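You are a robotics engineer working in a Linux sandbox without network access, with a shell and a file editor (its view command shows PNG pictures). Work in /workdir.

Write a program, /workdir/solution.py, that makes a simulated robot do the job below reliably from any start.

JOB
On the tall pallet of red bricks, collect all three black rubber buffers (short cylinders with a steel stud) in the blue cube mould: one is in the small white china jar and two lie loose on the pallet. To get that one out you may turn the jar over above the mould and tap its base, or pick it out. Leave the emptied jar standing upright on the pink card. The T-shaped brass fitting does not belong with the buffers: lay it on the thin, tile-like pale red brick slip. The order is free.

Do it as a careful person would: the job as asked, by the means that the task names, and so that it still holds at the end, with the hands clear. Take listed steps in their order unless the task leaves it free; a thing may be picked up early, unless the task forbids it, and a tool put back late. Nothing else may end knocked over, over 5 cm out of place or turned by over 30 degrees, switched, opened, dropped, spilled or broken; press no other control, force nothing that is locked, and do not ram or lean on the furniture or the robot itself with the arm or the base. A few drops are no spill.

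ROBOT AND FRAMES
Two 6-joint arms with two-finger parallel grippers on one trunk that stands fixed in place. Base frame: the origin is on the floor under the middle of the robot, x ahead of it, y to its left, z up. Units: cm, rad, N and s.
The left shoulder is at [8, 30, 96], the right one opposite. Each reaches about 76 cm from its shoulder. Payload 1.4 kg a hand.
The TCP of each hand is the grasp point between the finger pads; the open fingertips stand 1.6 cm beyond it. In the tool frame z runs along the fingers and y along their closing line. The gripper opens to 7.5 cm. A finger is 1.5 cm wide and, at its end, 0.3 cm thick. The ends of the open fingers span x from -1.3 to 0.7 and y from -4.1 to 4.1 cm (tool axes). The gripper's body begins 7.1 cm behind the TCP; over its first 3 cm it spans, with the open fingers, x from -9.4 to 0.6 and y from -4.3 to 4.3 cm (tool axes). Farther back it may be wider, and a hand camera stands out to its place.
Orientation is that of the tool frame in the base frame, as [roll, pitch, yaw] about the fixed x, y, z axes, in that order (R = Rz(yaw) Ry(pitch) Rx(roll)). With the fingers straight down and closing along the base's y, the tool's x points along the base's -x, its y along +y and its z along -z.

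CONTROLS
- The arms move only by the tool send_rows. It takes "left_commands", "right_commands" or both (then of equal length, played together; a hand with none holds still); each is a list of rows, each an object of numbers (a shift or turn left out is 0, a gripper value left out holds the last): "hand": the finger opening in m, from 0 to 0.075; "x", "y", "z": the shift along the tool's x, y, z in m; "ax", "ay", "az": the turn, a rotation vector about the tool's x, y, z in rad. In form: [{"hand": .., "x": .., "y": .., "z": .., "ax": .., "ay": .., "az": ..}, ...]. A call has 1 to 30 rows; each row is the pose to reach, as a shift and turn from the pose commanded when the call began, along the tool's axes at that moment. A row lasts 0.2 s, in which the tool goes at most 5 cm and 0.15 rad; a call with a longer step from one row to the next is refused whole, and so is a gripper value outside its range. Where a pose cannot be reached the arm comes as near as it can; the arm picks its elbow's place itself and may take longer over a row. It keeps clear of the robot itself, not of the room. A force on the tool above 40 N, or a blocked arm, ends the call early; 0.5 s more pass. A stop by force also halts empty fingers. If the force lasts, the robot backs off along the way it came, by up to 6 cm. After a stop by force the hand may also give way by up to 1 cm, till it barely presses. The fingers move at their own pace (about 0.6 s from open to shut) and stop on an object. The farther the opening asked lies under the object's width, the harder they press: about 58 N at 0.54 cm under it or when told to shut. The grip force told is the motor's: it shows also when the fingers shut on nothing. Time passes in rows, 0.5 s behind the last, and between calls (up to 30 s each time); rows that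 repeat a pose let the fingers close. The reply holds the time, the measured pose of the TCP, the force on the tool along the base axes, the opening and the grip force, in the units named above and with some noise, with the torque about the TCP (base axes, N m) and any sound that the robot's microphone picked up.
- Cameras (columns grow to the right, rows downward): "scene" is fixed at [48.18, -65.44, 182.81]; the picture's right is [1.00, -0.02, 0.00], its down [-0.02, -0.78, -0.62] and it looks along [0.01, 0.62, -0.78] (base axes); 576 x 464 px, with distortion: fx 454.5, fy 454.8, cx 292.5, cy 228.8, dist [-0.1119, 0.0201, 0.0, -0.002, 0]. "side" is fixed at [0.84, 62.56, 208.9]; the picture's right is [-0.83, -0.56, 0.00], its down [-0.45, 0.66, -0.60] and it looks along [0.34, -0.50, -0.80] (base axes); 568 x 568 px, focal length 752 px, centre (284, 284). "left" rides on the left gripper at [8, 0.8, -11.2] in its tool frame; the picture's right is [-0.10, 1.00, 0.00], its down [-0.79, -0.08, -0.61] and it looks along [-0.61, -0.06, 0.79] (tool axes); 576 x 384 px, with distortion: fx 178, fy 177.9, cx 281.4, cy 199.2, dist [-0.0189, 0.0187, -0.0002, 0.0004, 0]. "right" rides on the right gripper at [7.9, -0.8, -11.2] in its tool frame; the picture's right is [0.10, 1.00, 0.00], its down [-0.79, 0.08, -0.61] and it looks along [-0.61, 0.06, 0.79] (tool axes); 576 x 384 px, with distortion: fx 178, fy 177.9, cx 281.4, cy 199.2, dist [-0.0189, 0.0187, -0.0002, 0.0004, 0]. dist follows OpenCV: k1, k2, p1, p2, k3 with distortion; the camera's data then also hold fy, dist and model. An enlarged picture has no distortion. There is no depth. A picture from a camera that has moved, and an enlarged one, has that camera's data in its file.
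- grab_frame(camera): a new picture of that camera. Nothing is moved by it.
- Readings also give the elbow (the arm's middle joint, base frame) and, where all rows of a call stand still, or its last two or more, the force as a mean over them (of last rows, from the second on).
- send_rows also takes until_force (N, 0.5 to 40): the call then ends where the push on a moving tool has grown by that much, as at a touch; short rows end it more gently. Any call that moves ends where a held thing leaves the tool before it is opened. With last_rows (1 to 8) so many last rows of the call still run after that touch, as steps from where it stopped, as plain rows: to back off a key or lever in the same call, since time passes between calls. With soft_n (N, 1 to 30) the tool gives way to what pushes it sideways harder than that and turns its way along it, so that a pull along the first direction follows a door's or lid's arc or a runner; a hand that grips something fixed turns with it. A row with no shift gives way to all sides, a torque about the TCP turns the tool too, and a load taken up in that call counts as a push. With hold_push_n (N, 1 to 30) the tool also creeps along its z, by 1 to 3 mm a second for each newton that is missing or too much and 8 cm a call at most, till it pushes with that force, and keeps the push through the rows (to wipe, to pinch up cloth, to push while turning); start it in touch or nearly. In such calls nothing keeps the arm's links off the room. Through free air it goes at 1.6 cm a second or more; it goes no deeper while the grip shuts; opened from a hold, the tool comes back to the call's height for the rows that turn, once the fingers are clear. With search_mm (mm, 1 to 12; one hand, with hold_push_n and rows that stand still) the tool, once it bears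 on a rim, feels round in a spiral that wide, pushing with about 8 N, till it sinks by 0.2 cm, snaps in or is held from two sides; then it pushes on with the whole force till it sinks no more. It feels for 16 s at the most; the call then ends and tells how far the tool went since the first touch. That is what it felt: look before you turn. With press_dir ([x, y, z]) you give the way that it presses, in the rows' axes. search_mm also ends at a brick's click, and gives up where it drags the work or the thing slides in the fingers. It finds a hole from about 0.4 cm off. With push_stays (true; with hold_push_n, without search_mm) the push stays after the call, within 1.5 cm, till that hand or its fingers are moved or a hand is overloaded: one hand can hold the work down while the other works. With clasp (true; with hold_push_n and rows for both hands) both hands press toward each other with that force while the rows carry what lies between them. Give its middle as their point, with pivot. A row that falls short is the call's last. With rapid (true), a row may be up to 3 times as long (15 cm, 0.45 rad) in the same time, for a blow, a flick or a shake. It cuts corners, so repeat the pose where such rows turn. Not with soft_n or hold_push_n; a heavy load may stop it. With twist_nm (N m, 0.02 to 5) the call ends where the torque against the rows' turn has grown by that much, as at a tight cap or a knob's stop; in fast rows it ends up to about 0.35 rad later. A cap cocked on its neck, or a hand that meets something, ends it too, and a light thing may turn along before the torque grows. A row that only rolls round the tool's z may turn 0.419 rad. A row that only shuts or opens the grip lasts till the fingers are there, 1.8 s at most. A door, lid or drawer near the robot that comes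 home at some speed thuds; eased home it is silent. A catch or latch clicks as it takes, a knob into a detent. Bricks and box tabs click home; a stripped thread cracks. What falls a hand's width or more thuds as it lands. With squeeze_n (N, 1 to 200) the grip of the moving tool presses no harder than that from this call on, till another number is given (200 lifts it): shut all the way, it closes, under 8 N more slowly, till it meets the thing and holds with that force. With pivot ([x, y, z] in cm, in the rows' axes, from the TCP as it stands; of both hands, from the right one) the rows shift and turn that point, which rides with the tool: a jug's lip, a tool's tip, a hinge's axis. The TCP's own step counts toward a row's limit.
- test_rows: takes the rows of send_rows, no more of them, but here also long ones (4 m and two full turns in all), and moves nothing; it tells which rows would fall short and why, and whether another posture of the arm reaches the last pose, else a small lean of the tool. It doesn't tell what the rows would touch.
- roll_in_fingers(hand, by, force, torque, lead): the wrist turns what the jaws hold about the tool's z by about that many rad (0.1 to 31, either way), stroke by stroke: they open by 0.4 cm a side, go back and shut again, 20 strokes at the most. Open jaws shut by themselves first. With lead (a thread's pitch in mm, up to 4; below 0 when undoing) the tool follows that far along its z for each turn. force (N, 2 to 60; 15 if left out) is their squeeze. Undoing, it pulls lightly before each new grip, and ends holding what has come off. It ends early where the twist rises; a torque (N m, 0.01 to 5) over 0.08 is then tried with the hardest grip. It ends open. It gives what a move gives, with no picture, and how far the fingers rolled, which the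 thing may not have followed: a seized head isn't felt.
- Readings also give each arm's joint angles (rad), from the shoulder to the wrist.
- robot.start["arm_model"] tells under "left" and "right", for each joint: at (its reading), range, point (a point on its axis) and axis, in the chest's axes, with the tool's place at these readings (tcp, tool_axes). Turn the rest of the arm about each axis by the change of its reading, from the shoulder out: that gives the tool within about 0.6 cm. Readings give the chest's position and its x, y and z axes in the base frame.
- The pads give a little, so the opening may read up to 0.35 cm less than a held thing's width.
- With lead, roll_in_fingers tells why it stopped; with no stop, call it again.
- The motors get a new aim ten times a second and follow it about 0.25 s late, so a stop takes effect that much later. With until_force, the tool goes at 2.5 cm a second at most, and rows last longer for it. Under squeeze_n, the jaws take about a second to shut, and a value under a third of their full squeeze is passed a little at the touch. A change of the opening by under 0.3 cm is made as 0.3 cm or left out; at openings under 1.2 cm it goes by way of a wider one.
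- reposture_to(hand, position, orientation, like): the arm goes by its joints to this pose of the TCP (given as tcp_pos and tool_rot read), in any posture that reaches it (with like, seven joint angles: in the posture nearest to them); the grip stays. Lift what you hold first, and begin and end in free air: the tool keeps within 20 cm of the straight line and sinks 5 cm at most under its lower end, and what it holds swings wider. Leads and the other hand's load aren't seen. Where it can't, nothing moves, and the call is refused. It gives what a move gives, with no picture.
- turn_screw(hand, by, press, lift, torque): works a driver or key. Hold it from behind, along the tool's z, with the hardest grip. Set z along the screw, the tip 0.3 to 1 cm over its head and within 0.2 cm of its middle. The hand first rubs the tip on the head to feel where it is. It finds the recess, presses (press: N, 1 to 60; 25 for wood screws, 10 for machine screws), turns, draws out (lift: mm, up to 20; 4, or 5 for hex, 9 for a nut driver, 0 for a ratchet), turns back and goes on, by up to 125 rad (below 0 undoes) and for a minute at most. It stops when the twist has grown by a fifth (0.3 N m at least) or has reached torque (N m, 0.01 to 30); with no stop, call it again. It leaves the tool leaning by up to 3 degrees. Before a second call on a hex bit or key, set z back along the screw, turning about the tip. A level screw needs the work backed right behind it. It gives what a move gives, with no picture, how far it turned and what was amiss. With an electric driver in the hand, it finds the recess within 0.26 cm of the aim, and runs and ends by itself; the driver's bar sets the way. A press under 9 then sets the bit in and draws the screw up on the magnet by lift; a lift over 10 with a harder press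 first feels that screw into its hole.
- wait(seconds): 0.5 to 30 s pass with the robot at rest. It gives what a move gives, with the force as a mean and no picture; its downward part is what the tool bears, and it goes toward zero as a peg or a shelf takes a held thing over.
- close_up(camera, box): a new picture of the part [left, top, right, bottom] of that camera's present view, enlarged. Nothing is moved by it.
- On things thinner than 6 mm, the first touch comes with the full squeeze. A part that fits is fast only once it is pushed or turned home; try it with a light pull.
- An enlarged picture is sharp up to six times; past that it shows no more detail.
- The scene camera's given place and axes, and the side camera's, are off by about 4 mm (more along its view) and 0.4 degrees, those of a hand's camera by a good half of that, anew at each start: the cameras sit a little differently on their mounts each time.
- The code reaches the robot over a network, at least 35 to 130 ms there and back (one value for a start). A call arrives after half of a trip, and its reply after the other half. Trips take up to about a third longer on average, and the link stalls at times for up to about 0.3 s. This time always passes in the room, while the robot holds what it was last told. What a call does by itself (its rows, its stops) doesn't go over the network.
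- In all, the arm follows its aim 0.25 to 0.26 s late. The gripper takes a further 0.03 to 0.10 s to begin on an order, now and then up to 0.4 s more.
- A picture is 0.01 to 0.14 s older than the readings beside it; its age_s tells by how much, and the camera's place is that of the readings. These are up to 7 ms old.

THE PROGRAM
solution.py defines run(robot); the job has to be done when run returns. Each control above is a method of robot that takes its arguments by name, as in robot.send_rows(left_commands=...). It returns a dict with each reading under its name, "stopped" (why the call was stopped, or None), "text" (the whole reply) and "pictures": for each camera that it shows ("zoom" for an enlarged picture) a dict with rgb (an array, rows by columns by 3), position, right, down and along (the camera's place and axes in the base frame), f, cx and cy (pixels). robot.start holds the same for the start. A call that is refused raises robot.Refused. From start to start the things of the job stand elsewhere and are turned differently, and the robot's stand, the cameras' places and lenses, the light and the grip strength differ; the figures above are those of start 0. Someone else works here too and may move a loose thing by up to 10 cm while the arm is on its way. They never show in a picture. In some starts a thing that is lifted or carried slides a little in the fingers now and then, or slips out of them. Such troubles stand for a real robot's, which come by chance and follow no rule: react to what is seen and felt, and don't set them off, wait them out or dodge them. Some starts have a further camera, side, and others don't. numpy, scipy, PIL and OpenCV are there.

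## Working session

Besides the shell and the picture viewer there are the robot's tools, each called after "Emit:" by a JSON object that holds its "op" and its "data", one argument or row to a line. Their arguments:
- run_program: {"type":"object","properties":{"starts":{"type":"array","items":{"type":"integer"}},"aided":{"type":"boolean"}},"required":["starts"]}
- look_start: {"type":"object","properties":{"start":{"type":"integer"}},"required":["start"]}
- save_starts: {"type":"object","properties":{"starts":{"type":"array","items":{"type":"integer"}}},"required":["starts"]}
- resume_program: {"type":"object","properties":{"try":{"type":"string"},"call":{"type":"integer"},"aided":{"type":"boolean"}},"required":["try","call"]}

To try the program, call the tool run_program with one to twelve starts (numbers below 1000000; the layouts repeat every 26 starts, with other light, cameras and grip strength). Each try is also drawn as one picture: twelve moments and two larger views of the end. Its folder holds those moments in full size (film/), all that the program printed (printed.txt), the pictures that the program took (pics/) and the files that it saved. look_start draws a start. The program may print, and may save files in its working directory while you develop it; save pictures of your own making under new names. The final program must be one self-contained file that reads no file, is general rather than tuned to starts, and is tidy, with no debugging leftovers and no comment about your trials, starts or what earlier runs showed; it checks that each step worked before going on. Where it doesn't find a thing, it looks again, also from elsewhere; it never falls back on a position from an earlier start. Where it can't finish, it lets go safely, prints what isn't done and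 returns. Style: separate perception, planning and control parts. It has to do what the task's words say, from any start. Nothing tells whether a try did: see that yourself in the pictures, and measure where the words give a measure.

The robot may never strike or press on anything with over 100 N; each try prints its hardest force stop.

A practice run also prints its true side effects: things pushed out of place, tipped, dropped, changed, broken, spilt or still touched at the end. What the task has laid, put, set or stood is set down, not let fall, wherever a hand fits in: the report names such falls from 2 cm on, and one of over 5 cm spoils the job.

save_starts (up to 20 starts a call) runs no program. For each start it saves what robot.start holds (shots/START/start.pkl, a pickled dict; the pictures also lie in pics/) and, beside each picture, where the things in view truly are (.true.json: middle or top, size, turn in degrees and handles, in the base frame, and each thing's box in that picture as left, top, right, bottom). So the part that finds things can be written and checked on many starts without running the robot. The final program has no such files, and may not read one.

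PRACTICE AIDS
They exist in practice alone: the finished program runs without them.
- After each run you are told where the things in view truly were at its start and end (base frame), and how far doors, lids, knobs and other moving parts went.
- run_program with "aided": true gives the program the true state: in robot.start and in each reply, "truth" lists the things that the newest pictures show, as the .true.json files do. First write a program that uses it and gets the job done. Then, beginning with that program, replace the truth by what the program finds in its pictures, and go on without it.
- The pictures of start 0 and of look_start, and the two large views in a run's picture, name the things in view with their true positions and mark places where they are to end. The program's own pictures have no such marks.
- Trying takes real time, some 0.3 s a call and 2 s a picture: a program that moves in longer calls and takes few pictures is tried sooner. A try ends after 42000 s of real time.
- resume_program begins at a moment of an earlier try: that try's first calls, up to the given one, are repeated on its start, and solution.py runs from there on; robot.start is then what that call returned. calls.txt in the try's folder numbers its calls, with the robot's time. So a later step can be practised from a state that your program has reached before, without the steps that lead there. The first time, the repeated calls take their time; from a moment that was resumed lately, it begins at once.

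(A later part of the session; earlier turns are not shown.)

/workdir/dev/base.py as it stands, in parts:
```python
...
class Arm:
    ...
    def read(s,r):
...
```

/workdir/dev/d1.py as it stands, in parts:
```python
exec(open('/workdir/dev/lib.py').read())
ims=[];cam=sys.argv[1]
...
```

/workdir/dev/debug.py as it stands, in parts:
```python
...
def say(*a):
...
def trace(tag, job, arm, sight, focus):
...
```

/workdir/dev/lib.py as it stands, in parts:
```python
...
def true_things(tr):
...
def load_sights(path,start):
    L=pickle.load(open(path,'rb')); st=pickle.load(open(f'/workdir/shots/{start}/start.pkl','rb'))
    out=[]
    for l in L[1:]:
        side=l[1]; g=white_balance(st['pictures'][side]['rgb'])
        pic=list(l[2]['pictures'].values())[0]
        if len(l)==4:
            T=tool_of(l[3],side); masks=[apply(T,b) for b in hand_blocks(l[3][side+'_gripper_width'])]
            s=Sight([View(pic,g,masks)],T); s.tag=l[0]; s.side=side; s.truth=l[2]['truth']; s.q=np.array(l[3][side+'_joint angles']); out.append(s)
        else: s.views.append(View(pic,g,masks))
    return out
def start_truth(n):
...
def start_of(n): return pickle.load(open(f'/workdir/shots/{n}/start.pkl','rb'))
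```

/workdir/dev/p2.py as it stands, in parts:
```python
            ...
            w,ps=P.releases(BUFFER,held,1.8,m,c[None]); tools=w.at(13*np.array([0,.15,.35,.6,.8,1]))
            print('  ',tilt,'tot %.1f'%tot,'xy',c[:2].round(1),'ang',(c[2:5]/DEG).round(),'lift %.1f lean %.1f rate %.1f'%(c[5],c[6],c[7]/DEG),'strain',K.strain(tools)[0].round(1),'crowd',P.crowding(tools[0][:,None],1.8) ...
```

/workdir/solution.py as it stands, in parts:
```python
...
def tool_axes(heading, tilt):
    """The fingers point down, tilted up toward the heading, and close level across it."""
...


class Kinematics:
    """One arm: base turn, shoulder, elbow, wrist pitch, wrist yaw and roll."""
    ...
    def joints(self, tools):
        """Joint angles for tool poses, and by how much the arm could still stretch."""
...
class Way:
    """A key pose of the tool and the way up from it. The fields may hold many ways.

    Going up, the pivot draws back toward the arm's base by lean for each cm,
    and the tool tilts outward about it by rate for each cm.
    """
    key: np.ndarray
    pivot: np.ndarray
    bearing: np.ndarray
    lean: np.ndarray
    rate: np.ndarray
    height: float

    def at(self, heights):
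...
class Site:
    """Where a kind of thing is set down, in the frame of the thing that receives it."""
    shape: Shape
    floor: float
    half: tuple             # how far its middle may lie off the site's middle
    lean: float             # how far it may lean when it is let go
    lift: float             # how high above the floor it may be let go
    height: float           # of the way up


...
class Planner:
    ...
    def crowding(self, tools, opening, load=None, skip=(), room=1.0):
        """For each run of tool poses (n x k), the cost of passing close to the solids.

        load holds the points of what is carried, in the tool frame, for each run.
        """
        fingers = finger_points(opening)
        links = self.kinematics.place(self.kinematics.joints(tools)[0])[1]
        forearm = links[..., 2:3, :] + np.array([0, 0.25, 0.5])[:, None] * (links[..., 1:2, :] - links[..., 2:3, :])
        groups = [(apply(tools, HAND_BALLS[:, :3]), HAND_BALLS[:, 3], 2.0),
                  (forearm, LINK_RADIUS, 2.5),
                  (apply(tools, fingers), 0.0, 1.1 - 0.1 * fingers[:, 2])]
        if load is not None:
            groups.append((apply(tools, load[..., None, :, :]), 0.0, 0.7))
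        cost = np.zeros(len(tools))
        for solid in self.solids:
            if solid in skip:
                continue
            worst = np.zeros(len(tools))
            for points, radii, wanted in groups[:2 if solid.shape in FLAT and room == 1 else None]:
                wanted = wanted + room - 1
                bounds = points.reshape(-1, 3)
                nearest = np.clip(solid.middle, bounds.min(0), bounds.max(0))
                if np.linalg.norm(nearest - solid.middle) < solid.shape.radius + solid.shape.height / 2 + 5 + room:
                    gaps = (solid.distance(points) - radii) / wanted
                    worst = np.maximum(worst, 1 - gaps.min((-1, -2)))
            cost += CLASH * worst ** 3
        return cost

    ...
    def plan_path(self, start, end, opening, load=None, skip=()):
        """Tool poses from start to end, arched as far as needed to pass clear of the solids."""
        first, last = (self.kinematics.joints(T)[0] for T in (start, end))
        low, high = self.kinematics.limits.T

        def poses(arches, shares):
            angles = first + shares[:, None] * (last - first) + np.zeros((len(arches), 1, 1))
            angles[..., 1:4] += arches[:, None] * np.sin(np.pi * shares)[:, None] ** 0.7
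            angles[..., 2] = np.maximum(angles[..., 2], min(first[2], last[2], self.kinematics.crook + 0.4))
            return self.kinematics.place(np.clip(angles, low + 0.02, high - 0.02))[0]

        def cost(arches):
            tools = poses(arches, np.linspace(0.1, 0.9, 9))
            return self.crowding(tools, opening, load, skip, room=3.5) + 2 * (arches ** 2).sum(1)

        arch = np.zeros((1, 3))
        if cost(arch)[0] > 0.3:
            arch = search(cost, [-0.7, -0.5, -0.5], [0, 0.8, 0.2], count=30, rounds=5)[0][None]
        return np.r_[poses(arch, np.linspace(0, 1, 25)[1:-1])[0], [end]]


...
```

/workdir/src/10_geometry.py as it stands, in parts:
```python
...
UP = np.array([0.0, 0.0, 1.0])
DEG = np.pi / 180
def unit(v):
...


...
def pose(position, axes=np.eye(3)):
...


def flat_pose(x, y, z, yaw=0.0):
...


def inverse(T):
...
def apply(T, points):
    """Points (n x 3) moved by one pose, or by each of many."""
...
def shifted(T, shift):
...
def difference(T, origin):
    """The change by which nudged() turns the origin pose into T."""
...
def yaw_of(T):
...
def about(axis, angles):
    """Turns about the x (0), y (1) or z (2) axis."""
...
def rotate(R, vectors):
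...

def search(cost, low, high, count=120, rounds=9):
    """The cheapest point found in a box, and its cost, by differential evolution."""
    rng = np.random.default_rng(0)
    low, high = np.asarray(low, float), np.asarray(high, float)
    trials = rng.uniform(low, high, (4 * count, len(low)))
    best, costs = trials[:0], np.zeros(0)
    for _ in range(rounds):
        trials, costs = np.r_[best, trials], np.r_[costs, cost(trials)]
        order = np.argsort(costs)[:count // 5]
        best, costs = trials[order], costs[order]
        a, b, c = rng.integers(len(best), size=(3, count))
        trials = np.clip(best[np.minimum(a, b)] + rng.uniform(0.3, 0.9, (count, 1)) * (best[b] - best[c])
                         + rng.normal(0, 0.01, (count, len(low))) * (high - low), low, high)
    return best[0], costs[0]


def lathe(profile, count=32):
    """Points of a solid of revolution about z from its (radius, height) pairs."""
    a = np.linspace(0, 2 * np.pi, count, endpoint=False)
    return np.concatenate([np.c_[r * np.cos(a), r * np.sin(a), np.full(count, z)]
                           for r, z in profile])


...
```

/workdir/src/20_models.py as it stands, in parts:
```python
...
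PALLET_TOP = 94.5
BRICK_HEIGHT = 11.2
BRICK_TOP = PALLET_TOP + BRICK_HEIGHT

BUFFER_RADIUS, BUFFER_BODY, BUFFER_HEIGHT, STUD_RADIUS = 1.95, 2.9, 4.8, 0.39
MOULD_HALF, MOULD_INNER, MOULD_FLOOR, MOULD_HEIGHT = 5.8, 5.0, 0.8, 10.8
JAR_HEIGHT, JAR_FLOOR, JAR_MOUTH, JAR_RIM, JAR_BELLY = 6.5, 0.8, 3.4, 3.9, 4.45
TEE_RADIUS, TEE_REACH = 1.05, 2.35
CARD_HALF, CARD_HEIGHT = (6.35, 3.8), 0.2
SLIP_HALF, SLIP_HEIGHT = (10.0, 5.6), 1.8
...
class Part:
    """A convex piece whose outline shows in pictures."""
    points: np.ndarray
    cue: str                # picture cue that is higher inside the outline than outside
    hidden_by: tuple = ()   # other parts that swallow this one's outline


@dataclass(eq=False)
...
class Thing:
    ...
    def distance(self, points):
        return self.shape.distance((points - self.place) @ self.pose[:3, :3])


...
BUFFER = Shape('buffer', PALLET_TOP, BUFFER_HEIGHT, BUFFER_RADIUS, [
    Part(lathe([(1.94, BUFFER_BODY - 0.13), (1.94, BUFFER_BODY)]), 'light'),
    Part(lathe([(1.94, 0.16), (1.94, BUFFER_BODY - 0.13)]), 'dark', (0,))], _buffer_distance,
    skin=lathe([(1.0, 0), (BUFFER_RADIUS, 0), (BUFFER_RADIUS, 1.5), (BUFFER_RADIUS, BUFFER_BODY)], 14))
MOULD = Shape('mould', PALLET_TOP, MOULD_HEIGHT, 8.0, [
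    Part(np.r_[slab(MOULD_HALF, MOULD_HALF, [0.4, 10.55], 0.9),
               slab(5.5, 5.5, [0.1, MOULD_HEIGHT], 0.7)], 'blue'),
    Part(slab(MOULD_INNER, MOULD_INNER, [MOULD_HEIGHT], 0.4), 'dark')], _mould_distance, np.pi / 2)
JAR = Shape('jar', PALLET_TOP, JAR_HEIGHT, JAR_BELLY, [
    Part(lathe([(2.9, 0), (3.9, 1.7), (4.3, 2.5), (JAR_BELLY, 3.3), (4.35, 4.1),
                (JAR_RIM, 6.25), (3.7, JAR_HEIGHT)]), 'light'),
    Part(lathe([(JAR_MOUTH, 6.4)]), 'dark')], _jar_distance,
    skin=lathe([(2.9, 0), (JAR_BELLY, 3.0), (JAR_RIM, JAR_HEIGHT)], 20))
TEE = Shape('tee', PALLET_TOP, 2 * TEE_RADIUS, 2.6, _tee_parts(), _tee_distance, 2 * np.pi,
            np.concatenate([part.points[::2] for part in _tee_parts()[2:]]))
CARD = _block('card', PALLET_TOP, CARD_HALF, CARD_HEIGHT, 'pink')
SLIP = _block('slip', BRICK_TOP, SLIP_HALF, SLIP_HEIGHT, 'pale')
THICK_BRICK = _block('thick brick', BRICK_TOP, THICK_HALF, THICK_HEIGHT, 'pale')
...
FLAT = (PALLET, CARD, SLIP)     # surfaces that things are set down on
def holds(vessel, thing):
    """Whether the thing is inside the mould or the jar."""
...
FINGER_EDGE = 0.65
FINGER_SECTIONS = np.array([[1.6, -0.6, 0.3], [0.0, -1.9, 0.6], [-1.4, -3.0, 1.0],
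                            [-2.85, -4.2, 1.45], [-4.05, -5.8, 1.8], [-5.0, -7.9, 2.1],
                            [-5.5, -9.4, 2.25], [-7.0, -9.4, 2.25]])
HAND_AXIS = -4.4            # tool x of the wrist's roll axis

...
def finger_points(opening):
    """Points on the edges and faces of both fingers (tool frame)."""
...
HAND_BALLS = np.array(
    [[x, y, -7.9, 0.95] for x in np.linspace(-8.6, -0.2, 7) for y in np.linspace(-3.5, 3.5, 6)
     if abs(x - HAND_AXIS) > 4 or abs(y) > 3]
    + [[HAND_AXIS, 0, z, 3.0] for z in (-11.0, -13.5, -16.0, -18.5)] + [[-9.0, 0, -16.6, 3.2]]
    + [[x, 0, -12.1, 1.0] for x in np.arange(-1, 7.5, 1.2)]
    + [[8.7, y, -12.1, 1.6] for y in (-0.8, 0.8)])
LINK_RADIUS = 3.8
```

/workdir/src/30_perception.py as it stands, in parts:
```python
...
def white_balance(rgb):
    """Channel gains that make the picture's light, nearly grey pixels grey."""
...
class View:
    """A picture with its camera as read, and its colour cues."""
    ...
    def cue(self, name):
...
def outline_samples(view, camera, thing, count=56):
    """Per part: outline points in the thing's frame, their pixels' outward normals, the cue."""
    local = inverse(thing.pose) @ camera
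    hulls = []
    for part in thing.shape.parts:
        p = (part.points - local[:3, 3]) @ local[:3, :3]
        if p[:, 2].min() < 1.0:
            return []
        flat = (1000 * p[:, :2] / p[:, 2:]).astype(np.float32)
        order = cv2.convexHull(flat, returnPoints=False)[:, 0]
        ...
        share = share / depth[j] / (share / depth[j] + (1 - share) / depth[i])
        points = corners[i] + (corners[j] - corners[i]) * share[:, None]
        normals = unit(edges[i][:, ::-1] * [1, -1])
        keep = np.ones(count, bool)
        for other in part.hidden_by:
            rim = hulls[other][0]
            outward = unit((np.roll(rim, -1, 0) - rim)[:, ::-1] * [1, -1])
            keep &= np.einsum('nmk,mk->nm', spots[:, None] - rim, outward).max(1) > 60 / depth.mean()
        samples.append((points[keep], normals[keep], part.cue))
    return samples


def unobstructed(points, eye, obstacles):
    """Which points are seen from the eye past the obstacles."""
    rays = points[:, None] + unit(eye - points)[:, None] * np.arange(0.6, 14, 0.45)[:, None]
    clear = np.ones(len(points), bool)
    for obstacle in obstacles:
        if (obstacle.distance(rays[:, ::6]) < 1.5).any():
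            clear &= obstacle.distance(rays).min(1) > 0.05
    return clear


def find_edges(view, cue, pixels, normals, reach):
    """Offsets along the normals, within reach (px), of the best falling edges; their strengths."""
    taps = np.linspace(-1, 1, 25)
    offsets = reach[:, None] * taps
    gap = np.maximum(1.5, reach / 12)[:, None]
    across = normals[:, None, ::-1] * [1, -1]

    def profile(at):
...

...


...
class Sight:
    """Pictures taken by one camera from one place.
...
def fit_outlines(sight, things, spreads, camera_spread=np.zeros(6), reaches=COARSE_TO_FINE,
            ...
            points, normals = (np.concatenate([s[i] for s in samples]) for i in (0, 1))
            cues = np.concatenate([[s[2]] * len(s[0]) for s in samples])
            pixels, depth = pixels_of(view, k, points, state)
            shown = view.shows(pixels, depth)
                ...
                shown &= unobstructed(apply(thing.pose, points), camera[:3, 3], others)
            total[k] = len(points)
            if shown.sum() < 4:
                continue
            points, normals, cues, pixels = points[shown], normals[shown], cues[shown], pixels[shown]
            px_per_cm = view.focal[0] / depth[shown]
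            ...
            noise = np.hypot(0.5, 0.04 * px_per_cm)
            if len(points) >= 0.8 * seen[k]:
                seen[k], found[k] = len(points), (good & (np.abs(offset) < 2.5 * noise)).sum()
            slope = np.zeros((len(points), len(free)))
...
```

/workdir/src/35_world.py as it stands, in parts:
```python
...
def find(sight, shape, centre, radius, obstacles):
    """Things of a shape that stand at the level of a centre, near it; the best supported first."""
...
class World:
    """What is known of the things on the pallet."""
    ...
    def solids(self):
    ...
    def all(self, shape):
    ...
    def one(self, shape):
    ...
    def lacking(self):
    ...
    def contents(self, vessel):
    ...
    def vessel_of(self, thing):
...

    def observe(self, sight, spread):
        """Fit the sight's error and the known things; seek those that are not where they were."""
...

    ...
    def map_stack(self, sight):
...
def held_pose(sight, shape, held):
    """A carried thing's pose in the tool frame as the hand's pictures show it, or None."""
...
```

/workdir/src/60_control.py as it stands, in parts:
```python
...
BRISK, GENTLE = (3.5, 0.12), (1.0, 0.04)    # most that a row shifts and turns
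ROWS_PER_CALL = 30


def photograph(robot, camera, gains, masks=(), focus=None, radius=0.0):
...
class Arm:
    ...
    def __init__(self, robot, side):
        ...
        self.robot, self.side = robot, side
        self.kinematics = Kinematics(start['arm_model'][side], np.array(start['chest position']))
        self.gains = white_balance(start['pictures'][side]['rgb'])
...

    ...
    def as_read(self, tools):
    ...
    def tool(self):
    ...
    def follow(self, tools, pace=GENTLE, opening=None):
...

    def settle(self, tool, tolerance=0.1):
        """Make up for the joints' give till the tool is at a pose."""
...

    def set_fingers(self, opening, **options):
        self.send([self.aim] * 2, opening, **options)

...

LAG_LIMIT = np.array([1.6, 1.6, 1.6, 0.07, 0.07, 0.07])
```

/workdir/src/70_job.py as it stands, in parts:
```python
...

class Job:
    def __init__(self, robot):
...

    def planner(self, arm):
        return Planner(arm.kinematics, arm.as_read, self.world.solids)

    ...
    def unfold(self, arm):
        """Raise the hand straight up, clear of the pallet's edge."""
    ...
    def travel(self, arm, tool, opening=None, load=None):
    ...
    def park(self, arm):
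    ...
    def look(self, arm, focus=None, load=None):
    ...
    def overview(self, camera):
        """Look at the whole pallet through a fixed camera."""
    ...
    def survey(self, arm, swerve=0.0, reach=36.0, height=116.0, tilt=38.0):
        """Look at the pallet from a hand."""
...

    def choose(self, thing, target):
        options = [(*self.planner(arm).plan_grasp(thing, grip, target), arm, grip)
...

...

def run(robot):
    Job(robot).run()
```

View /workdir/v/a.png

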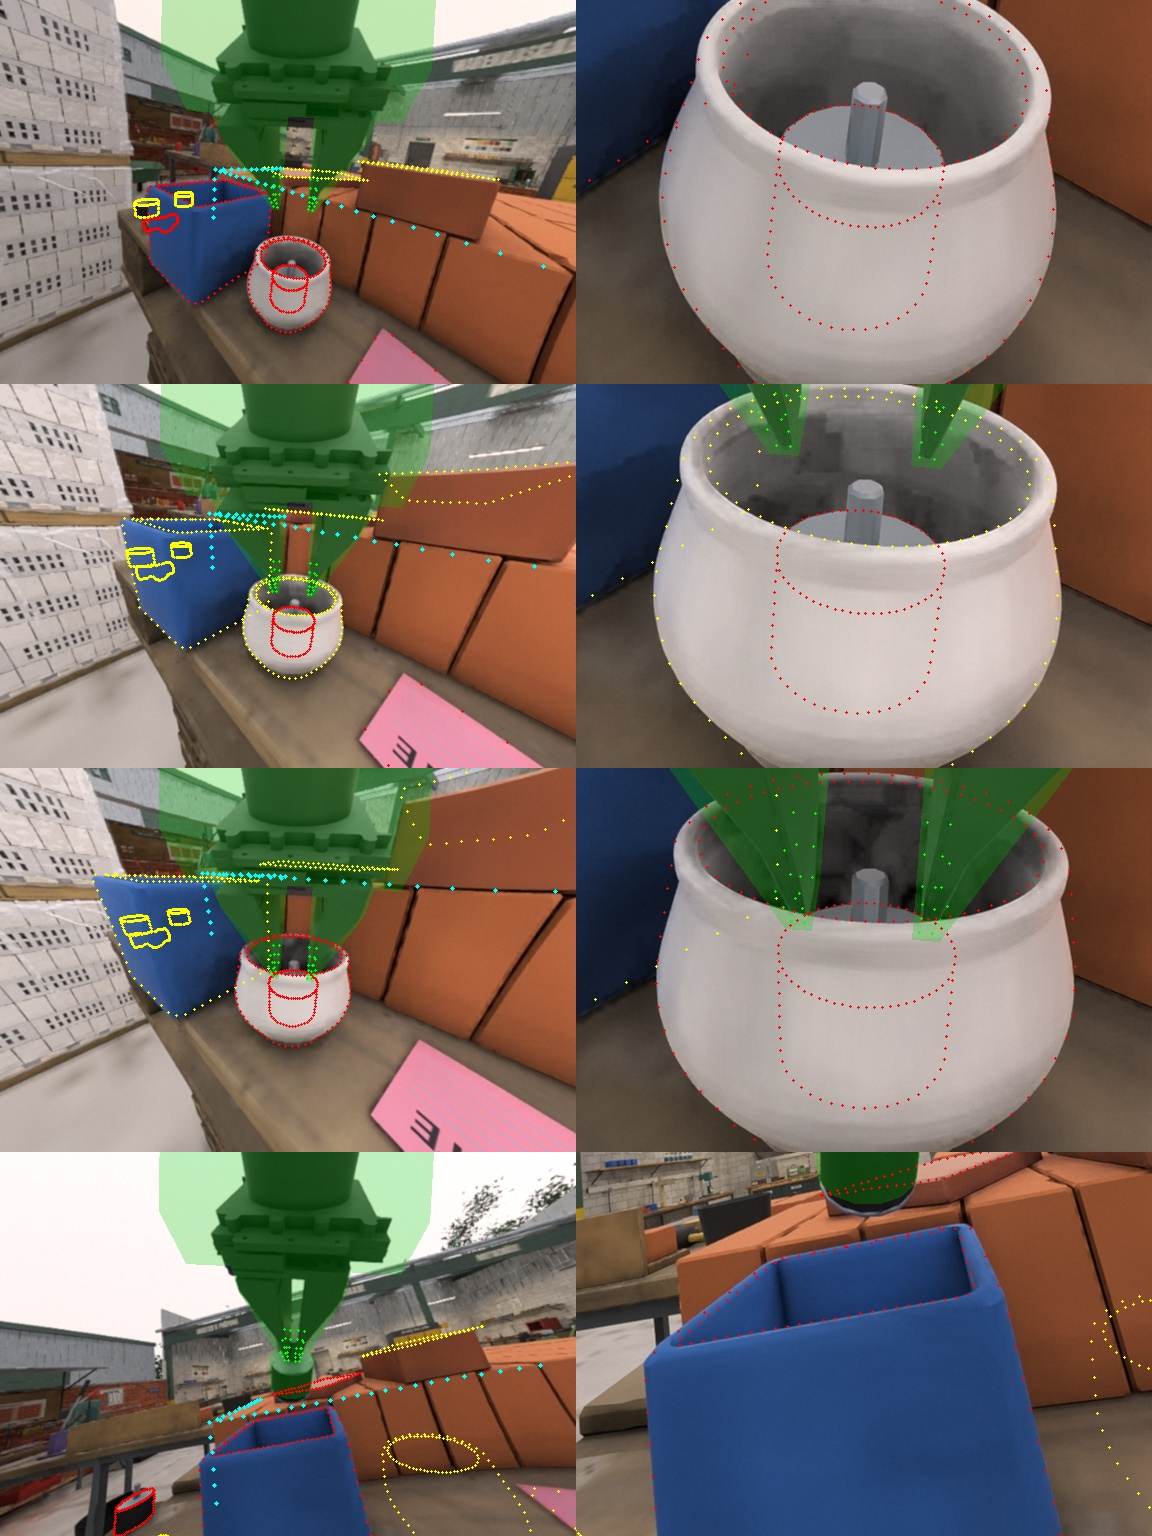

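```bash
cd /workdir
python - <<'E'
import re
def sub(path,*pairs):
    s=open(path).read()
    for a,b in pairs:
        assert a in s,(path,a)
        s=s.replace(a,b)
    open(path,'w').write(s)
def cut(path,a,b,new):
    s=open(path).read(); i=s.index(a); j=s.index(b,i) if b else len(s)
    open(path,'w').write(s[:i]+new+s[j:])
cut('src/10_geometry.py','def search(','def lathe(','''def search(cost, low, high, count=120, rounds=12, near=None):
    """The cheapest point found in a box, and its cost, by differential evolution."""
    rng = np.random.default_rng(0)
    low, high = np.asarray(low, float), np.asarray(high, float)
    trials = rng.uniform(low, high, (6 * count, len(low)))
    if near is not None:
        trials = near + (trials - near) * np.linspace(0, 0.6, len(trials))[:, None]
    best, costs = trials[:0], np.zeros(0)
    for _ in range(rounds):
        trials, costs = np.r_[best, trials], np.r_[costs, cost(trials)]
        order = np.argsort(costs)[:count // 5]
        best, costs = trials[order], costs[order]
        a, b, c = rng.integers(len(best), size=(3, count))
        trials = np.clip(best[np.minimum(a, b)] + rng.uniform(0.3, 0.9, (count, 1)) * (best[b] - best[c])
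                         + rng.normal(0, 0.01, (count, len(low))) * (high - low), low, high)
    return best[0], costs[0]


''')
sub('src/20_models.py',
("    hidden_by: tuple = ()   # other parts that swallow this one's outline\n","    hidden_by: tuple = ()   # other parts that swallow this one's outline\n    weight: float = 1.0     # how surely its outline shows\n"),
("[MOULD_HEIGHT], 0.4), 'dark')]","[MOULD_HEIGHT], 0.4), 'dark', weight=0.2)]"),
("6.4)]), 'dark')]","6.4)]), 'dark', weight=0.4)]"))
sub('src/30_perception.py',
("samples.append((points[keep], normals[keep], part.cue))","samples.append((points[keep], normals[keep], part))"),
("their pixels' outward normals, the cue.","their pixels' outward normals, the part."),
("            cues = np.concatenate([[s[2]] * len(s[0]) for s in samples])\n","            cues = np.array([part.cue for rim, _, part in samples for _ in rim])\n            worth = np.array([part.weight for rim, _, part in samples for _ in rim])\n"),
("            total[k] = len(points)\n","            total[k] = worth.sum()\n"),
("points, normals, cues, pixels = points[shown], normals[shown], cues[shown], pixels[shown]","points, normals, cues, worth, pixels = (a[shown] for a in (points, normals, cues, worth, pixels))"),
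("""            if len(points) >= 0.8 * seen[k]:
                seen[k], found[k] = len(points), (good & (np.abs(offset) < 2.5 * noise)).sum()""","""            if worth.sum() >= 0.8 * seen[k]:
                seen[k], found[k] = worth.sum(), worth[good & (np.abs(offset) < 2.5 * noise)].sum()"""))
cut('src/30_perception.py','def unobstructed','def find_edges','''def unobstructed(points, eye, obstacles):
    """Which points are seen from the eye past the obstacles."""
    steps = np.arange(0.6, min(40, np.linalg.norm(eye - points[0]) - 3), 0.5)
    rays = points[:, None] + unit(eye - points)[:, None] * steps[:, None]
    clear = np.ones(len(points), bool)
    for obstacle in obstacles:
        if obstacle.shape not in FLAT and (obstacle.distance(rays[::4, ::5]) < 2.0).any():
            clear &= obstacle.distance(rays).min(1) > 0.05
    return clear


''')
E
cat > src/50_planning.py <<'E'
# =============================================================================
# Planning
# =============================================================================

CLASH = 10.0                # cost of a pose that touches something or is at the end of the reach
RULED_OUT = 1000.0
HOVER = 9.0                 # how far the empty hand stays above a grip or a release when it travels


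@dataclass
class Way:
    """A key pose of the tool and the way up from it. The fields may hold many ways.

    Going up, the pivot draws back toward the arm's base by lean for each cm,
    and the tool tilts outward about it by rate for each cm.
    """
    key: np.ndarray
    pivot: np.ndarray
    bearing: np.ndarray
    lean: np.ndarray
    rate: np.ndarray

    def through(self, heights):
        heights = np.asarray(heights, float)
        swing = about(2, self.bearing)[..., None, :, :]
        tilt = swing @ about(1, -self.rate[..., None] * heights) @ np.swapaxes(swing, -1, -2)
        rise = (UP - swing[..., 0] * self.lean[..., None, None]) * heights[:, None]
        pivot, key = self.pivot[..., None, :], self.key[..., None, :, :]
        return pose(pivot + rise + rotate(tilt, key[..., :3, 3] - pivot), tilt @ key[..., :3, :3])

    def at(self, height):
        return self.through([height])[0]

    def between(self, start, end):
        return self.through(np.linspace(start, end, int(abs(end - start)) + 2)[1:])

    def select(self, index):
        return Way(*(values[index, ...] for values in vars(self).values()))


@dataclass(eq=False)
class Grip:
    """A way of taking a thing: the fingertips come down to a point of it and close there."""
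    point: tuple            # in the thing's frame
    width: float
    opening: float
    squeeze: float
    heading: float = None   # of the tool in the thing's frame; None if the thing is round
    cost: float = 0.0


GRIPS = {
    BUFFER: [Grip((0, 0, BUFFER_BODY + 0.2), 2 * STUD_RADIUS, 2.4, 60),
             Grip((0, 0, BUFFER_BODY + 0.45), 2 * STUD_RADIUS, 1.7, 60, cost=2.0)],
    JAR: [Grip((0, side * (JAR_MOUTH + JAR_RIM) / 2, JAR_HEIGHT - 2.4), JAR_RIM - JAR_MOUTH, 3.0, 35)
          for side in (-1, 1)],
    TEE: [Grip((0, 0.2, 0.3), 2 * TEE_REACH, 7.0, 45, k * np.pi / 2) for k in (1, 3)]
    + [Grip((0, 0.65, 0.3), TEE_REACH + TEE_RADIUS, 5.8, 45, k * np.pi) for k in (0, 1)],
}


@dataclass
class Site:
    """Where a kind of thing is set down, in the frame of the thing that receives it."""
    shape: Shape
    floor: float
    half: tuple             # how far its middle may lie off the site's middle
    lean: float             # how far it may lean when it is let go
    lift: float             # how high above the floor it may be let go
    raised: float           # how high it is lifted from where it stood
    lowered: float          # from how high it comes down to the site


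SITES = {BUFFER: Site(MOULD, MOULD_FLOOR, (2.8, 2.8), 50 * DEG, 4.0, HOVER, 12.0),
         JAR: Site(CARD, CARD_HEIGHT, (2.0, 0.3), 0.0, 0.0, 3.0, 3.0),
         TEE: Site(SLIP, SLIP_HEIGHT, (6.5, 2.4), 55 * DEG, 1.0, HOVER, 4.0)}


def heading_of(axes):
    return np.arctan2(-axes[..., 0, 1], axes[..., 1, 1])


class Planner:
    """Finds poses and paths for one arm in the world.

    as_read turns true tool poses into those that the arm has to be told.
    """

    GRASP_BOX = np.array([[-60, 60], [0, 72], [0, 2.6]]) * DEG

    def __init__(self, kinematics, as_read, world):
        self.kinematics, self.as_read, self.world = kinematics, as_read, world

    def crowding(self, tools, opening, load=None, skip=None, room=0.0):
        """For each run of tool poses (n x k), the cost of passing close to the solids.

        load holds the points of what is carried, in the tool frame. room is
        wanted on top of the usual gaps; with none, fingers and load may touch
        the flat surfaces.
        """
        fingers = finger_points(opening)
        links = self.kinematics.place(self.kinematics.joints(tools)[0])[1]
        elbow, wrist = links[..., 1:2, :], links[..., 2:3, :]
        groups = [(apply(tools, HAND_BALLS[:, :3]), HAND_BALLS[:, 3], 1.8),
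                  (wrist + np.array([[0], [0.25], [0.5]]) * (elbow - wrist), LINK_RADIUS, 2.5),
                  (apply(tools, fingers), 0.0, 1.1 - 0.1 * fingers[:, 2])]
        if load is not None:
            groups.append((apply(tools, load[..., None, :, :]), 0.0, 0.8))
        cost = np.zeros(len(tools))
        for solid in self.world.solids:
            flat, worst = solid.shape in FLAT, np.zeros(len(tools))
            for points, radii, wanted in groups[:2] if flat and not room else groups:
                bounds = points.reshape(-1, 3)
                nearest = np.clip(solid.middle, bounds.min(0), bounds.max(0))
                if solid is not skip and np.linalg.norm(nearest - solid.middle) < solid.shape.radius + 8 + room:
                    gaps = (solid.distance(points.astype(np.float32)) - radii) / (wanted + room / (1 + flat))
                    worst = np.maximum(worst, 1 - gaps.min((-1, -2)))
            cost += CLASH * worst ** 3
        if load is not None and self.world.stack:    # keep the load over the pallet
            middles = apply(inverse(self.world.stack.pose), groups[-1][0].mean(-2))
            cost += 0.2 * np.maximum(-middles[..., 0].min(-1) - (BOARD_WIDTH - 5), 0) ** 2
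        return cost

    def way_cost(self, way, height, cost, opening, load, skip):
        """The given costs of many ways, plus those of their reach and crowding."""
        tools = way.through(height * np.array([0, 0.12, 0.3, 0.5, 0.7, 1]))
        cost = cost + CLASH * self.kinematics.strain(self.as_read(tools)).max(-1) ** 3 + 8 * way.rate
        chosen = np.argsort(cost)[:240]
        chosen = chosen[cost[chosen] < 3 * CLASH]
        cost += RULED_OUT
        if len(chosen):
            cost[chosen] += self.crowding(tools[chosen], opening, load[chosen], skip) - RULED_OUT
        return cost

    def grasps(self, thing, grip, choices):
        """Ways to grip a thing; each choice is a heading off the bearing, a tilt and the way's rate."""
        swerve, tilt, rate = choices.T
        bearing = np.full(len(choices), self.kinematics.bearing(thing.place))
        yaw = bearing + swerve if grip.heading is None else np.full(len(choices), yaw_of(thing.pose))
        heading = yaw + (grip.heading or 0.0)
        tips = FINGER_SECTIONS[0, 0] * np.cos(tilt) + FINGER_EDGE * np.sin(tilt)
        centre = (thing.place + rotate(about(2, yaw), grip.point)
                  - PAD_AHEAD * about(2, heading)[..., 0] + UP * tips[:, None])
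        return Way(pose(centre, tool_axes(heading, tilt)), thing.middle + 0 * centre, bearing, 0 * rate, rate)

    def grasp_costs(self, thing, grip, choices):
        way = self.grasps(thing, grip, choices)
        load = apply(inverse(way.key) @ thing.pose, thing.shape.skin)
        cost = grip.cost + 0.8 * choices[:, 0] ** 2 + 0.3 * choices[:, 1]
        return self.way_cost(way, HOVER, cost, grip.opening, load, thing)

    def releases(self, shape, held, grip, choices):
        """Ways to set down a thing that has the pose held in the tool frame.

        Each choice is its place on the site, the heading off the bearing, its
        two leans, its height over the floor, and the way's lean and rate.
        """
        x, y, swerve, pitch, sideways, lift, lean, rate = choices.T
        site = SITES[shape]
        spot = apply(self.world.one(site.shape).pose, np.c_[x, y, 0 * x + site.floor])
        bearing = self.kinematics.bearing(spot)
        level = np.swapaxes(held[..., :3, :3], -1, -2)
        axes = (about(2, bearing + swerve) @ about(1, -pitch) @ about(0, sideways)
                @ about(2, -heading_of(level)) @ level)
        turned, fingers = pose(np.zeros(3), axes), finger_points(grip.opening)
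        middle = apply(turned @ held, UP[None] * shape.height / 2)[:, 0]
        lowest = np.minimum(apply(turned @ held, shape.skin)[..., 2].min(-1),
                            apply(turned, fingers[fingers[:, 2] > 0])[..., 2].min(-1) - 0.15)
        key = pose(spot - np.c_[middle[:, :2], lowest - lift], axes)
        return Way(key, key[:, :3, 3] + middle, bearing, lean, rate)

    def release_costs(self, thing, held, grip, choices):
        site = SITES[thing.shape]
        target = self.world.one(site.shape)
        way = self.releases(thing.shape, held, grip, choices)
        fall = np.maximum(way.pivot[:, 2] - (target.place[2] + site.floor + thing.shape.height / 2), 0)
        leaning = np.arccos(np.clip((way.key @ held)[:, 2, 2], -1, 1))
        cost = 0.6 * choices[:, 2] ** 2 + fall * (0.7 + 0.25 * fall) + 3 * leaning ** 2
        if site.shape is not MOULD:
            cost += 1.5 * ((choices[:, :2] / np.maximum(site.half, 1.5)) ** 2).sum(1)
        elif len(self.world.contents(target)) < 2:      # keep the near side free for those to come
            off = way.pivot[:, :2] - target.place[:2]
            ahead = off @ about(2, self.kinematics.bearing(target.place))[:2, 0]
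            cost += 0.5 * (8 - ahead - np.linalg.norm(off, axis=1))
        load = apply(held, thing.shape.skin) + np.zeros((len(choices), 1, 1))
        return self.way_cost(way, max(site.lowered, 6.0), cost, grip.opening, load, thing)

    @staticmethod
    def release_box(site):
        reach = np.array([*site.half, 60 * DEG, site.lean, site.lean])
        return np.r_[np.c_[-reach, reach], [[0, site.lift], [0, 0.8 * (site.lean > 0)], [0, 2.6 * DEG]]]

    def plan_transfer(self, thing, grip):
        """The grasp that is best together with its release, and the cost of both."""
        def cost(choices):
            total = self.grasp_costs(thing, grip, choices[:, :3])
            ok = total < RULED_OUT
            if ok.any():
                held = inverse(self.grasps(thing, grip, choices[ok, :3]).key) @ thing.pose
                total[ok] += self.release_costs(thing, held, grip, choices[ok, 3:])
            return np.where(ok, total, RULED_OUT + total)

        choice, total = search(cost, *np.r_[self.GRASP_BOX, self.release_box(SITES[thing.shape])].T, rounds=20)
        return choice[:3], total

    def refine_grasp(self, thing, grip, near):
        def cost(choices):
            return self.grasp_costs(thing, grip, choices) + 6 * (choices[:, 1] - near[1]) ** 2

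        return search(cost, *self.GRASP_BOX.T, count=60, rounds=8, near=near)

    def plan_release(self, thing, held, grip, near=None):
        return search(lambda choices: self.release_costs(thing, held, grip, choices),
                      *self.release_box(SITES[thing.shape]).T, count=160, rounds=28 if near is None else 14, near=near)

    def plan_path(self, start, end, opening, load=None):
        """Tool poses from start to end, arched as far as needed to pass clear of the solids."""
        first, last = (self.kinematics.joints(T)[0] for T in (start, end))
        low, high = self.kinematics.limits.T

        def poses(arches, shares):
            angles = first + shares[:, None] * (last - first) + np.zeros((len(arches), 1, 1))
            angles[..., 1:4] += arches[:, None] * np.sin(np.pi * shares)[:, None] ** 0.7
            angles[..., 2] = np.maximum(angles[..., 2], min(first[2], last[2], self.kinematics.crook + 0.4))
            return self.kinematics.place(np.clip(angles, low + 0.02, high - 0.02))[0]

        def cost(arches):
            tools = poses(arches, np.linspace(0.08, 0.92, 11))
            return self.crowding(tools, opening, load, room=2.5) + 2 * (arches ** 2).sum(1)

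        arch = np.zeros((1, 3))
        if cost(arch)[0] > 0.3:
            arch = search(cost, [-0.7, -0.5, -0.6], [0, 0.8, 0.2], count=40, rounds=6, near=arch[0])[0][None]
        return np.r_[poses(arch, np.linspace(0, 1, 25)[1:-1])[0], [end]]

    def retreat(self, tool, height):
        """The way straight up from wherever the tool is."""
        rates = np.linspace(0, 3 * DEG, 13)
        ways = Way(*(np.array([value] * len(rates)) for value in (
            tool, tool[:3, 3], self.kinematics.bearing(tool[:3, 3]), 0.0)), rates)
        strain = self.kinematics.strain(self.as_read(ways.through([height / 2, height]))).max(-1)
        return ways.select(np.argmin(strain ** 2 + rates)).between(0, height)


E
python - <<'E'
def sub(path,*pairs):
    s=open(path).read()
    for a,b in pairs:
        assert a in s,(path,a)
        s=s.replace(a,b)
    open(path,'w').write(s)
def cut(path,a,b,new):
    s=open(path).read(); i=s.index(a); j=s.index(b,i) if b else len(s)
    open(path,'w').write(s[:i]+new+s[j:])
open('dev/ed.py','w').write('''def sub(path,*pairs):
    s=open(path).read()
    for a,b in pairs:
        assert a in s,(path,a)
        s=s.replace(a,b)
    open(path,'w').write(s)
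def cut(path,a,b,new):
    s=open(path).read(); i=s.index(a); j=s.index(b,i) if b else len(s)
    open(path,'w').write(s[:i]+new+s[j:])
''')
sub('src/20_models.py',("BRICK_HEIGHT = 11.2\n","BOARD_WIDTH = 15.5          # of the pallet's free board in front of the bricks\nBRICK_HEIGHT = 11.2\n"),
("HAND_AXIS = -4.4 ","PAD_AHEAD = 0.55            # how far ahead of the TCP the tips of tilted fingers grip\nHAND_AXIS = -4.4 "),
("return self.shape.distance((points - self.place) @ self.pose[:3, :3])","T = self.pose.astype(points.dtype)\n        return self.shape.distance((points - T[:3, 3]) @ T[:3, :3])"))
cut('src/60_control.py','    def settle(','    def set_fingers','''    def settle(self, tool):
        """In free air, make up for the joints' give till the tool is at a pose."""
        for _ in range(3):
            miss = difference(self.as_read(tool), self.reading)
            if np.linalg.norm(miss[:3]) < 0.15 and np.linalg.norm(miss[3:]) < 0.02:
                break
            self.lag = np.clip(self.lag + 0.9 * miss, -LAG_LIMIT, LAG_LIMIT)
            if not self.follow([tool]):
                return False
        return True

''')
sub('src/60_control.py',("\n\nLAG_LIMIT = np.array([1.6, 1.6, 1.6, 0.07, 0.07, 0.07])\n",""),("ROWS_PER_CALL = 30\n","ROWS_PER_CALL = 30\nLAG_LIMIT = np.array([0.7, 0.7, 1.3, 0.04, 0.04, 0.04])\n"))
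sub('src/70_job.py',("arm.as_read, self.world.solids)","arm.as_read, self.world)"))
cut('src/70_job.py','    def choose(','def run(robot)','''    def choose(self, thing):
        options = [(*self.planner(arm).plan_transfer(thing, grip), arm, grip)
                   for arm in self.arms for grip in GRIPS[thing.shape]]
        choice, cost, arm, grip = min(options, key=lambda option: option[1])
        say('choose', thing.shape.name, thing.place, arm.side, GRIPS[thing.shape].index(grip), 'cost %.1f' % cost, choice / DEG)
        return (arm, grip, choice) if cost < RULED_OUT else None

    def sees(self, thing):
        """Whether the last look showed the thing, or the jar that it is in."""
        return any(t and t.seen > 0.2 and t.support > 0.55 for t in (thing, self.world.vessel_of(thing)))

    def pick(self, arm, thing, grip, choice):
        """Take the thing and lift it; its pose in the tool frame, or None."""
        planner, planned_at = self.planner(arm), thing.place

        def way():
            return planner.grasps(thing, grip, choice[None]).select(0)

        def still_there():
            self.look(arm, thing)
            if not self.sees(thing):
                self.world.forget(thing)
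            return self.sees(thing) and np.linalg.norm(thing.place - planned_at) < 2.0

        if not (self.travel(arm, way().at(HOVER), grip.opening) and still_there()):
            return None
        choice, cost = planner.refine_grasp(thing, grip, choice)
        say('refined %.1f' % cost, choice / DEG)
        if cost > 2 * CLASH:
            return None
        if not (arm.follow(way().between(HOVER + 1, NEAR)) and arm.settle(way().at(NEAR)) and still_there()):
            return self.back_off(arm, HOVER - NEAR)
        if not (arm.follow(way().between(NEAR + 1, 0)) and still_there()
                and np.linalg.norm(arm.tool[:3, 3] - way().key[:3, 3]) < 0.7):
            return self.back_off(arm, HOVER)
        say('at grip, off', arm.tool[:3, 3] - way().key[:3, 3])
        arm.set_fingers(0.0, squeeze_n=grip.squeeze)
        say('gripped', arm.opening)
        if not -0.45 < arm.opening - grip.width < 0.6 or arm.opening < 0.12:
            arm.set_fingers(grip.opening)
            return self.back_off(arm, HOVER)
        held = inverse(arm.tool) @ thing.pose
        held[1, 3] = (inverse(way().key) @ thing.pose)[1, 3]
        self.world.things.remove(thing)
        arm.lag = np.array([0, 0, 0.4, 0, 0, 0])
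        arm.follow(shifted(way().between(0, SITES[thing.shape].raised), arm.tool[:3, 3] - way().key[:3, 3]))
        say('lifted', arm.opening)
        return held

    def back_off(self, arm, height):
        arm.lag = np.zeros(6)
        arm.follow(self.planner(arm).retreat(arm.tool, height))

    def place(self, arm, thing, grip, held):
        """Set the held thing down at its site; False if it was lost on the way."""
        planner, site = self.planner(arm), SITES[thing.shape]
        target = self.world.one(site.shape)

        def way():
            return planner.releases(thing.shape, held, grip, choice[None]).select(0)

        def holding():
            return arm.opening > max(0.12, grip.width - 0.8)

        def measure():
            shown = held_pose(self.look(arm, target, apply(held, thing.shape.skin)), thing.shape, held)
            say('held', None if shown is None else difference(shown, held) / [1, 1, 1, DEG, DEG, DEG], arm.opening)
            return held if shown is None else shown

        choice = None
        for _ in range(2):
            if not holding():
                return False
            choice, cost = planner.plan_release(thing, held, grip, choice)
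            say('release cost %.1f' % cost, choice / [1, 1, DEG, DEG, DEG, 1, 1, DEG])
            self.travel(arm, way().at(site.lowered), load=apply(held, thing.shape.skin))
            if not holding():
                return False
            held = measure()
        arm.follow(way().between(site.lowered + 1, NEAR - 1))
        arm.settle(way().at(NEAR - 1))
        if not holding():
            return False
        held = measure()
        arm.follow(way().between(NEAR - 1, -0.15))
        say('at release, off', arm.tool[:3, 3] - way().key[:3, 3], arm.opening)
        if not holding():
            return False
        at = arm.tool @ held
        arm.set_fingers(grip.opening)
        middle = apply(at, UP[None] * thing.shape.height / 2)[0]
        thing.pose, thing.spread = flat_pose(*middle[:2], target.place[2] + site.floor, yaw_of(at)), 0.6
        self.world.things.append(thing)
        arm.lag = np.array([0, 0, 0.4, 0, 0, 0])
        arm.follow(way().between(0, max(site.lowered, 7.0)))
        self.look(arm, thing)
        return True

    def transfer(self, thing):
        for _ in range(3):
            arm, grip, choice = self.choose(thing)
            for other in self.arms:
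                if other is not arm:
                    self.park(other)
            held = self.pick(arm, thing, grip, choice)
            if held is not None:
                if not self.place(arm, thing, grip, held):
                    say('LOST', thing.shape.name, arm.tool[:3, 3])
                    self.look(arm)
                    self.back_off(arm, 5)
                    self.look(arm)
                return
            if thing not in self.world.things:
                say('NOT THERE')
                return

    def run(self):
        for arm in self.arms:
            self.unfold(arm)
        self.overview('scene')
        for arm in self.arms:
            self.survey(arm)
            self.park(arm)
        world = self.world
        say('lacking', [s.name for s in world.lacking()])
        jar = world.one(JAR)
        for thing in world.contents(jar) + [jar] + [b for b in world.all(BUFFER) if not holds(jar, b)] + world.all(TEE):
            self.transfer(thing)
        for arm in self.arms:
            self.park(arm)


''')
sub('src/70_job.py',("class Job:","NEAR = 3.0                  # height of the last look before a grip\n\n\nclass Job:"))
sub('src/35_world.py',("    def observe(self","""    def forget(self, thing):
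        for gone in [thing] + self.contents(thing):
            self.things.remove(gone)

    def observe(self"""))
E
./mk.sh
cat > dev/p1.py <<'E'
exec(open('/workdir/dev/lib.py').read())
for n in map(int,sys.argv[1:]):
    st=start_of(n); W=World(); W.things=true_things(start_truth(n))
    for cam in ('scene','side'):
        if cam in st['pictures']:
            pic=st['pictures'][cam]; v=View(pic,white_balance(pic['rgb'])); s=Sight([v],v.camera)
            if not W.one(THICK_BRICK) and W.one(SLIP): W.things+=[t for t in find(s,SLIP,W.one(SLIP).place,30,[]) if t.shape is THICK_BRICK][:1]
            W.map_stack(s)
    K={s:Kinematics(st['arm_model'][s],np.array(st['chest position'])) for s in ('left','right')}
    print('==',n,[t.name for t in W.lacking()],'stack',W.stack.place[:2],'%.0f'%(yaw_of(W.stack.pose)/DEG),'mould in stack',apply(inverse(W.stack.pose),W.one(MOULD).place[None])[0][:2])
    B=sorted(W.all(BUFFER),key=lambda t:(-t.place[2].round(),t.place[0]))
    for t in B[:1]+W.all(JAR)+B[1:]+W.all(TEE):
        site=SITES[t.shape]; tg=W.one(site.shape)
        if not tg: continue
        res=[]; t0=time.time()
        for s in K:
            P=Planner(K[s],lambda T:T,W)
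            for g in GRIPS[t.shape]:
                c,tot=P.plan_transfer(t,g); res.append((tot,s,g,c,P))
        tot,s,g,c,P=min(res,key=lambda r:r[0]); t1=time.time()
        c,gc=P.refine_grasp(t,g,c)
        w=P.grasps(t,g,c[None]).select(0); held=inverse(w.key)@t.pose; W.things.remove(t)
        c2,tot2=P.plan_release(t,held,g)
        w2=P.releases(t.shape,held,g,c2[None]).select(0)
        print('%-6s'%t.shape.name,t.place[:2].round(),s[0],GRIPS[t.shape].index(g),'cost %.1f g %.1f r %.1f'%(tot,gc,tot2),'sw %.0f tilt %.0f rate %.1f'%tuple(c/DEG),'| xy',c2[:2].round(1),(c2[2:5]/DEG).round(),'lift %.1f lean %.1f rate %.1f'%(c2[5],c2[6],c2[7]/DEG),'t %.0f %.0f'%(t1-t0,time.time()-t1))
        t.pose=flat_pose(*w2.pivot[:2],tg.place[2]+site.floor,yaw_of(w2.key@held)); W.things.append(t)
E
python dev/p1.py 0 24 & python dev/p1.py 9 16 > v/o2.txt; wait; cat v/o2.txt
```

```text
== 0 [] stack [59.71 12.55] -2 mould in stack [ -8.5  -15.05]
buffer [ 52. -15.] r 0 cost 6.0 g 1.5 r 3.2 sw 8 tilt 20 rate 1.5 | xy [-1.9  2. ] [-8. 14.  3.] lift 0.6 lean 0.5 rate 1.2 t 13 3
jar    [ 52. -15.] r 0 cost 0.2 g 0.2 r 0.0 sw -3 tilt 35 rate 0.0 | xy [ 0. -0.] [-0.  0.  0.] lift 0.0 lean 0.0 rate 0.0 t 12 3
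buffer [50. 21.] l 0 cost 6.2 g 0.2 r 4.0 sw -1 tilt 38 rate 0.0 | xy [2.4 2.3] [-7.  7. -0.] lift 1.7 lean 0.2 rate 1.1 t 13 3
buffer [58. 23.] l 0 cost 7.1 g 0.2 r 5.7 sw 2 tilt 40 rate 0.2 | xy [ 2.  -1.9] [ 24. -11. -20.] lift 1.2 lean 0.0 rate 2.5 t 7 4
tee    [50. 13.] l 0 cost 3.6 g 0.4 r 2.7 sw 1 tilt 48 rate 0.8 | xy [6.2 0.3] [24. 30. -7.] lift 0.0 lean 0.6 rate 0.0 t 14 3
== 24 [] stack [54.36 15.83] 40 mould in stack [ -7.74 -12.2 ]
buffer [ 66. -10.] r 1 cost 14.9 g 9.3 r 4.6 sw -1 tilt 52 rate 1.1 | xy [-2.3 -2.5] [-5. -1. -2.] lift 2.2 lean 0.5 rate 1.5 t 13 4
jar    [ 66. -10.] r 0 cost 0.7 g 0.3 r 0.6 sw -3 tilt 62 rate 0.0 | xy [0.7 0.3] [-12.   0.   0.] lift 0.0 lean 0.0 rate 1.0 t 8 3
buffer [42. 18.] l 0 cost 7.9 g 0.3 r 7.3 sw 0 tilt 52 rate 0.0 | xy [-2.4 -2.3] [12.  0.  3.] lift 3.5 lean 0.1 rate 2.3 t 14 4
buffer [49. 21.] r 0 cost 5.7 g 0.5 r 4.8 sw 1 tilt 59 rate 1.1 | xy [ 2.1 -1.7] [20. -7.  3.] lift 2.3 lean 0.4 rate 1.4 t 14 4
tee    [48. 12.] l 1 cost 4.9 g 0.4 r 3.6 sw 1 tilt 49 rate 0.1 | xy [5.5 0.3] [ 43.  27. -21.] lift 0.0 lean 0.3 rate 1.0 t 13 3
== 9 [] stack [58.1  14.75] 2 mould in stack [ -7.6  -13.23]
buffer [ 52. -14.] r 1 cost 7.6 g 2.7 r 3.3 sw -16 tilt 25 rate 1.3 | xy [ 2.2 -2. ] [-10.  14.   4.] lift 0.9 lean 0.5 rate 1.2 t 13 3
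jar    [ 52. -14.] r 0 cost 0.2 g 0.2 r 0.0 sw -1 tilt 37 rate 0.0 | xy [ 0. -0.] [-0.  0.  0.] lift 0.0 lean 0.0 rate 0.0 t 11 3
buffer [50. 25.] l 0 cost 5.7 g 0.2 r 2.8 sw 1 tilt 44 rate 0.0 | xy [-2.3 -2.4] [26. -3. -8.] lift 0.4 lean 0.3 rate 0.6 t 13 4
buffer [68. 19.] l 0 cost 5.9 g 0.4 r 3.9 sw -8 tilt 57 rate 0.4 | xy [-1.4  1.5] [ 21. -27. -15.] lift 1.2 lean 0.0 rate 1.4 t 7 4
tee    [53. 14.] l 0 cost 2.8 g 0.5 r 1.8 sw -0 tilt 50 rate 0.0 | xy [5.4 0.2] [16. 27. -1.] lift 0.0 lean 0.7 rate 0.0 t 11 3
== 16 [] stack [56.46 -3.39] -9 mould in stack [ -7.94 -11.07]
buffer [ 46. -31.] r 1 cost 5.1 g 2.4 r 2.6 sw -12 tilt 20 rate 0.8 | xy [-1.7 -1.9] [-28.   8.   5.] lift 0.3 lean 0.1 rate 1.6 t 13 4
jar    [ 46. -31.] r 0 cost 0.1 g 0.1 r 0.0 sw -2 tilt 25 rate 0.0 | xy [-0. -0.] [-0.  0.  0.] lift 0.0 lean 0.0 rate 0.0 t 8 4
buffer [46. -2.] l 0 cost 8.7 g 0.3 r 5.0 sw 9 tilt 49 rate 0.0 | xy [-2.4  2.4] [ 7.  3. -3.] lift 2.5 lean 0.5 rate 0.8 t 15 4
buffer [66.  6.] l 0 cost 7.8 g 0.4 r 7.5 sw -0 tilt 59 rate 0.6 | xy [0.5 2.1] [ 11. -11. -13.] lift 3.5 lean 0.1 rate 2.2 t 12 4
tee    [54. -1.] r 0 cost 1.8 g 1.2 r 0.1 sw -1 tilt 50 rate 0.1 | xy [ 0.8 -0. ] [-0.  8.  0.] lift 0.0 lean 0.8 rate 0.0 t 12 3
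```

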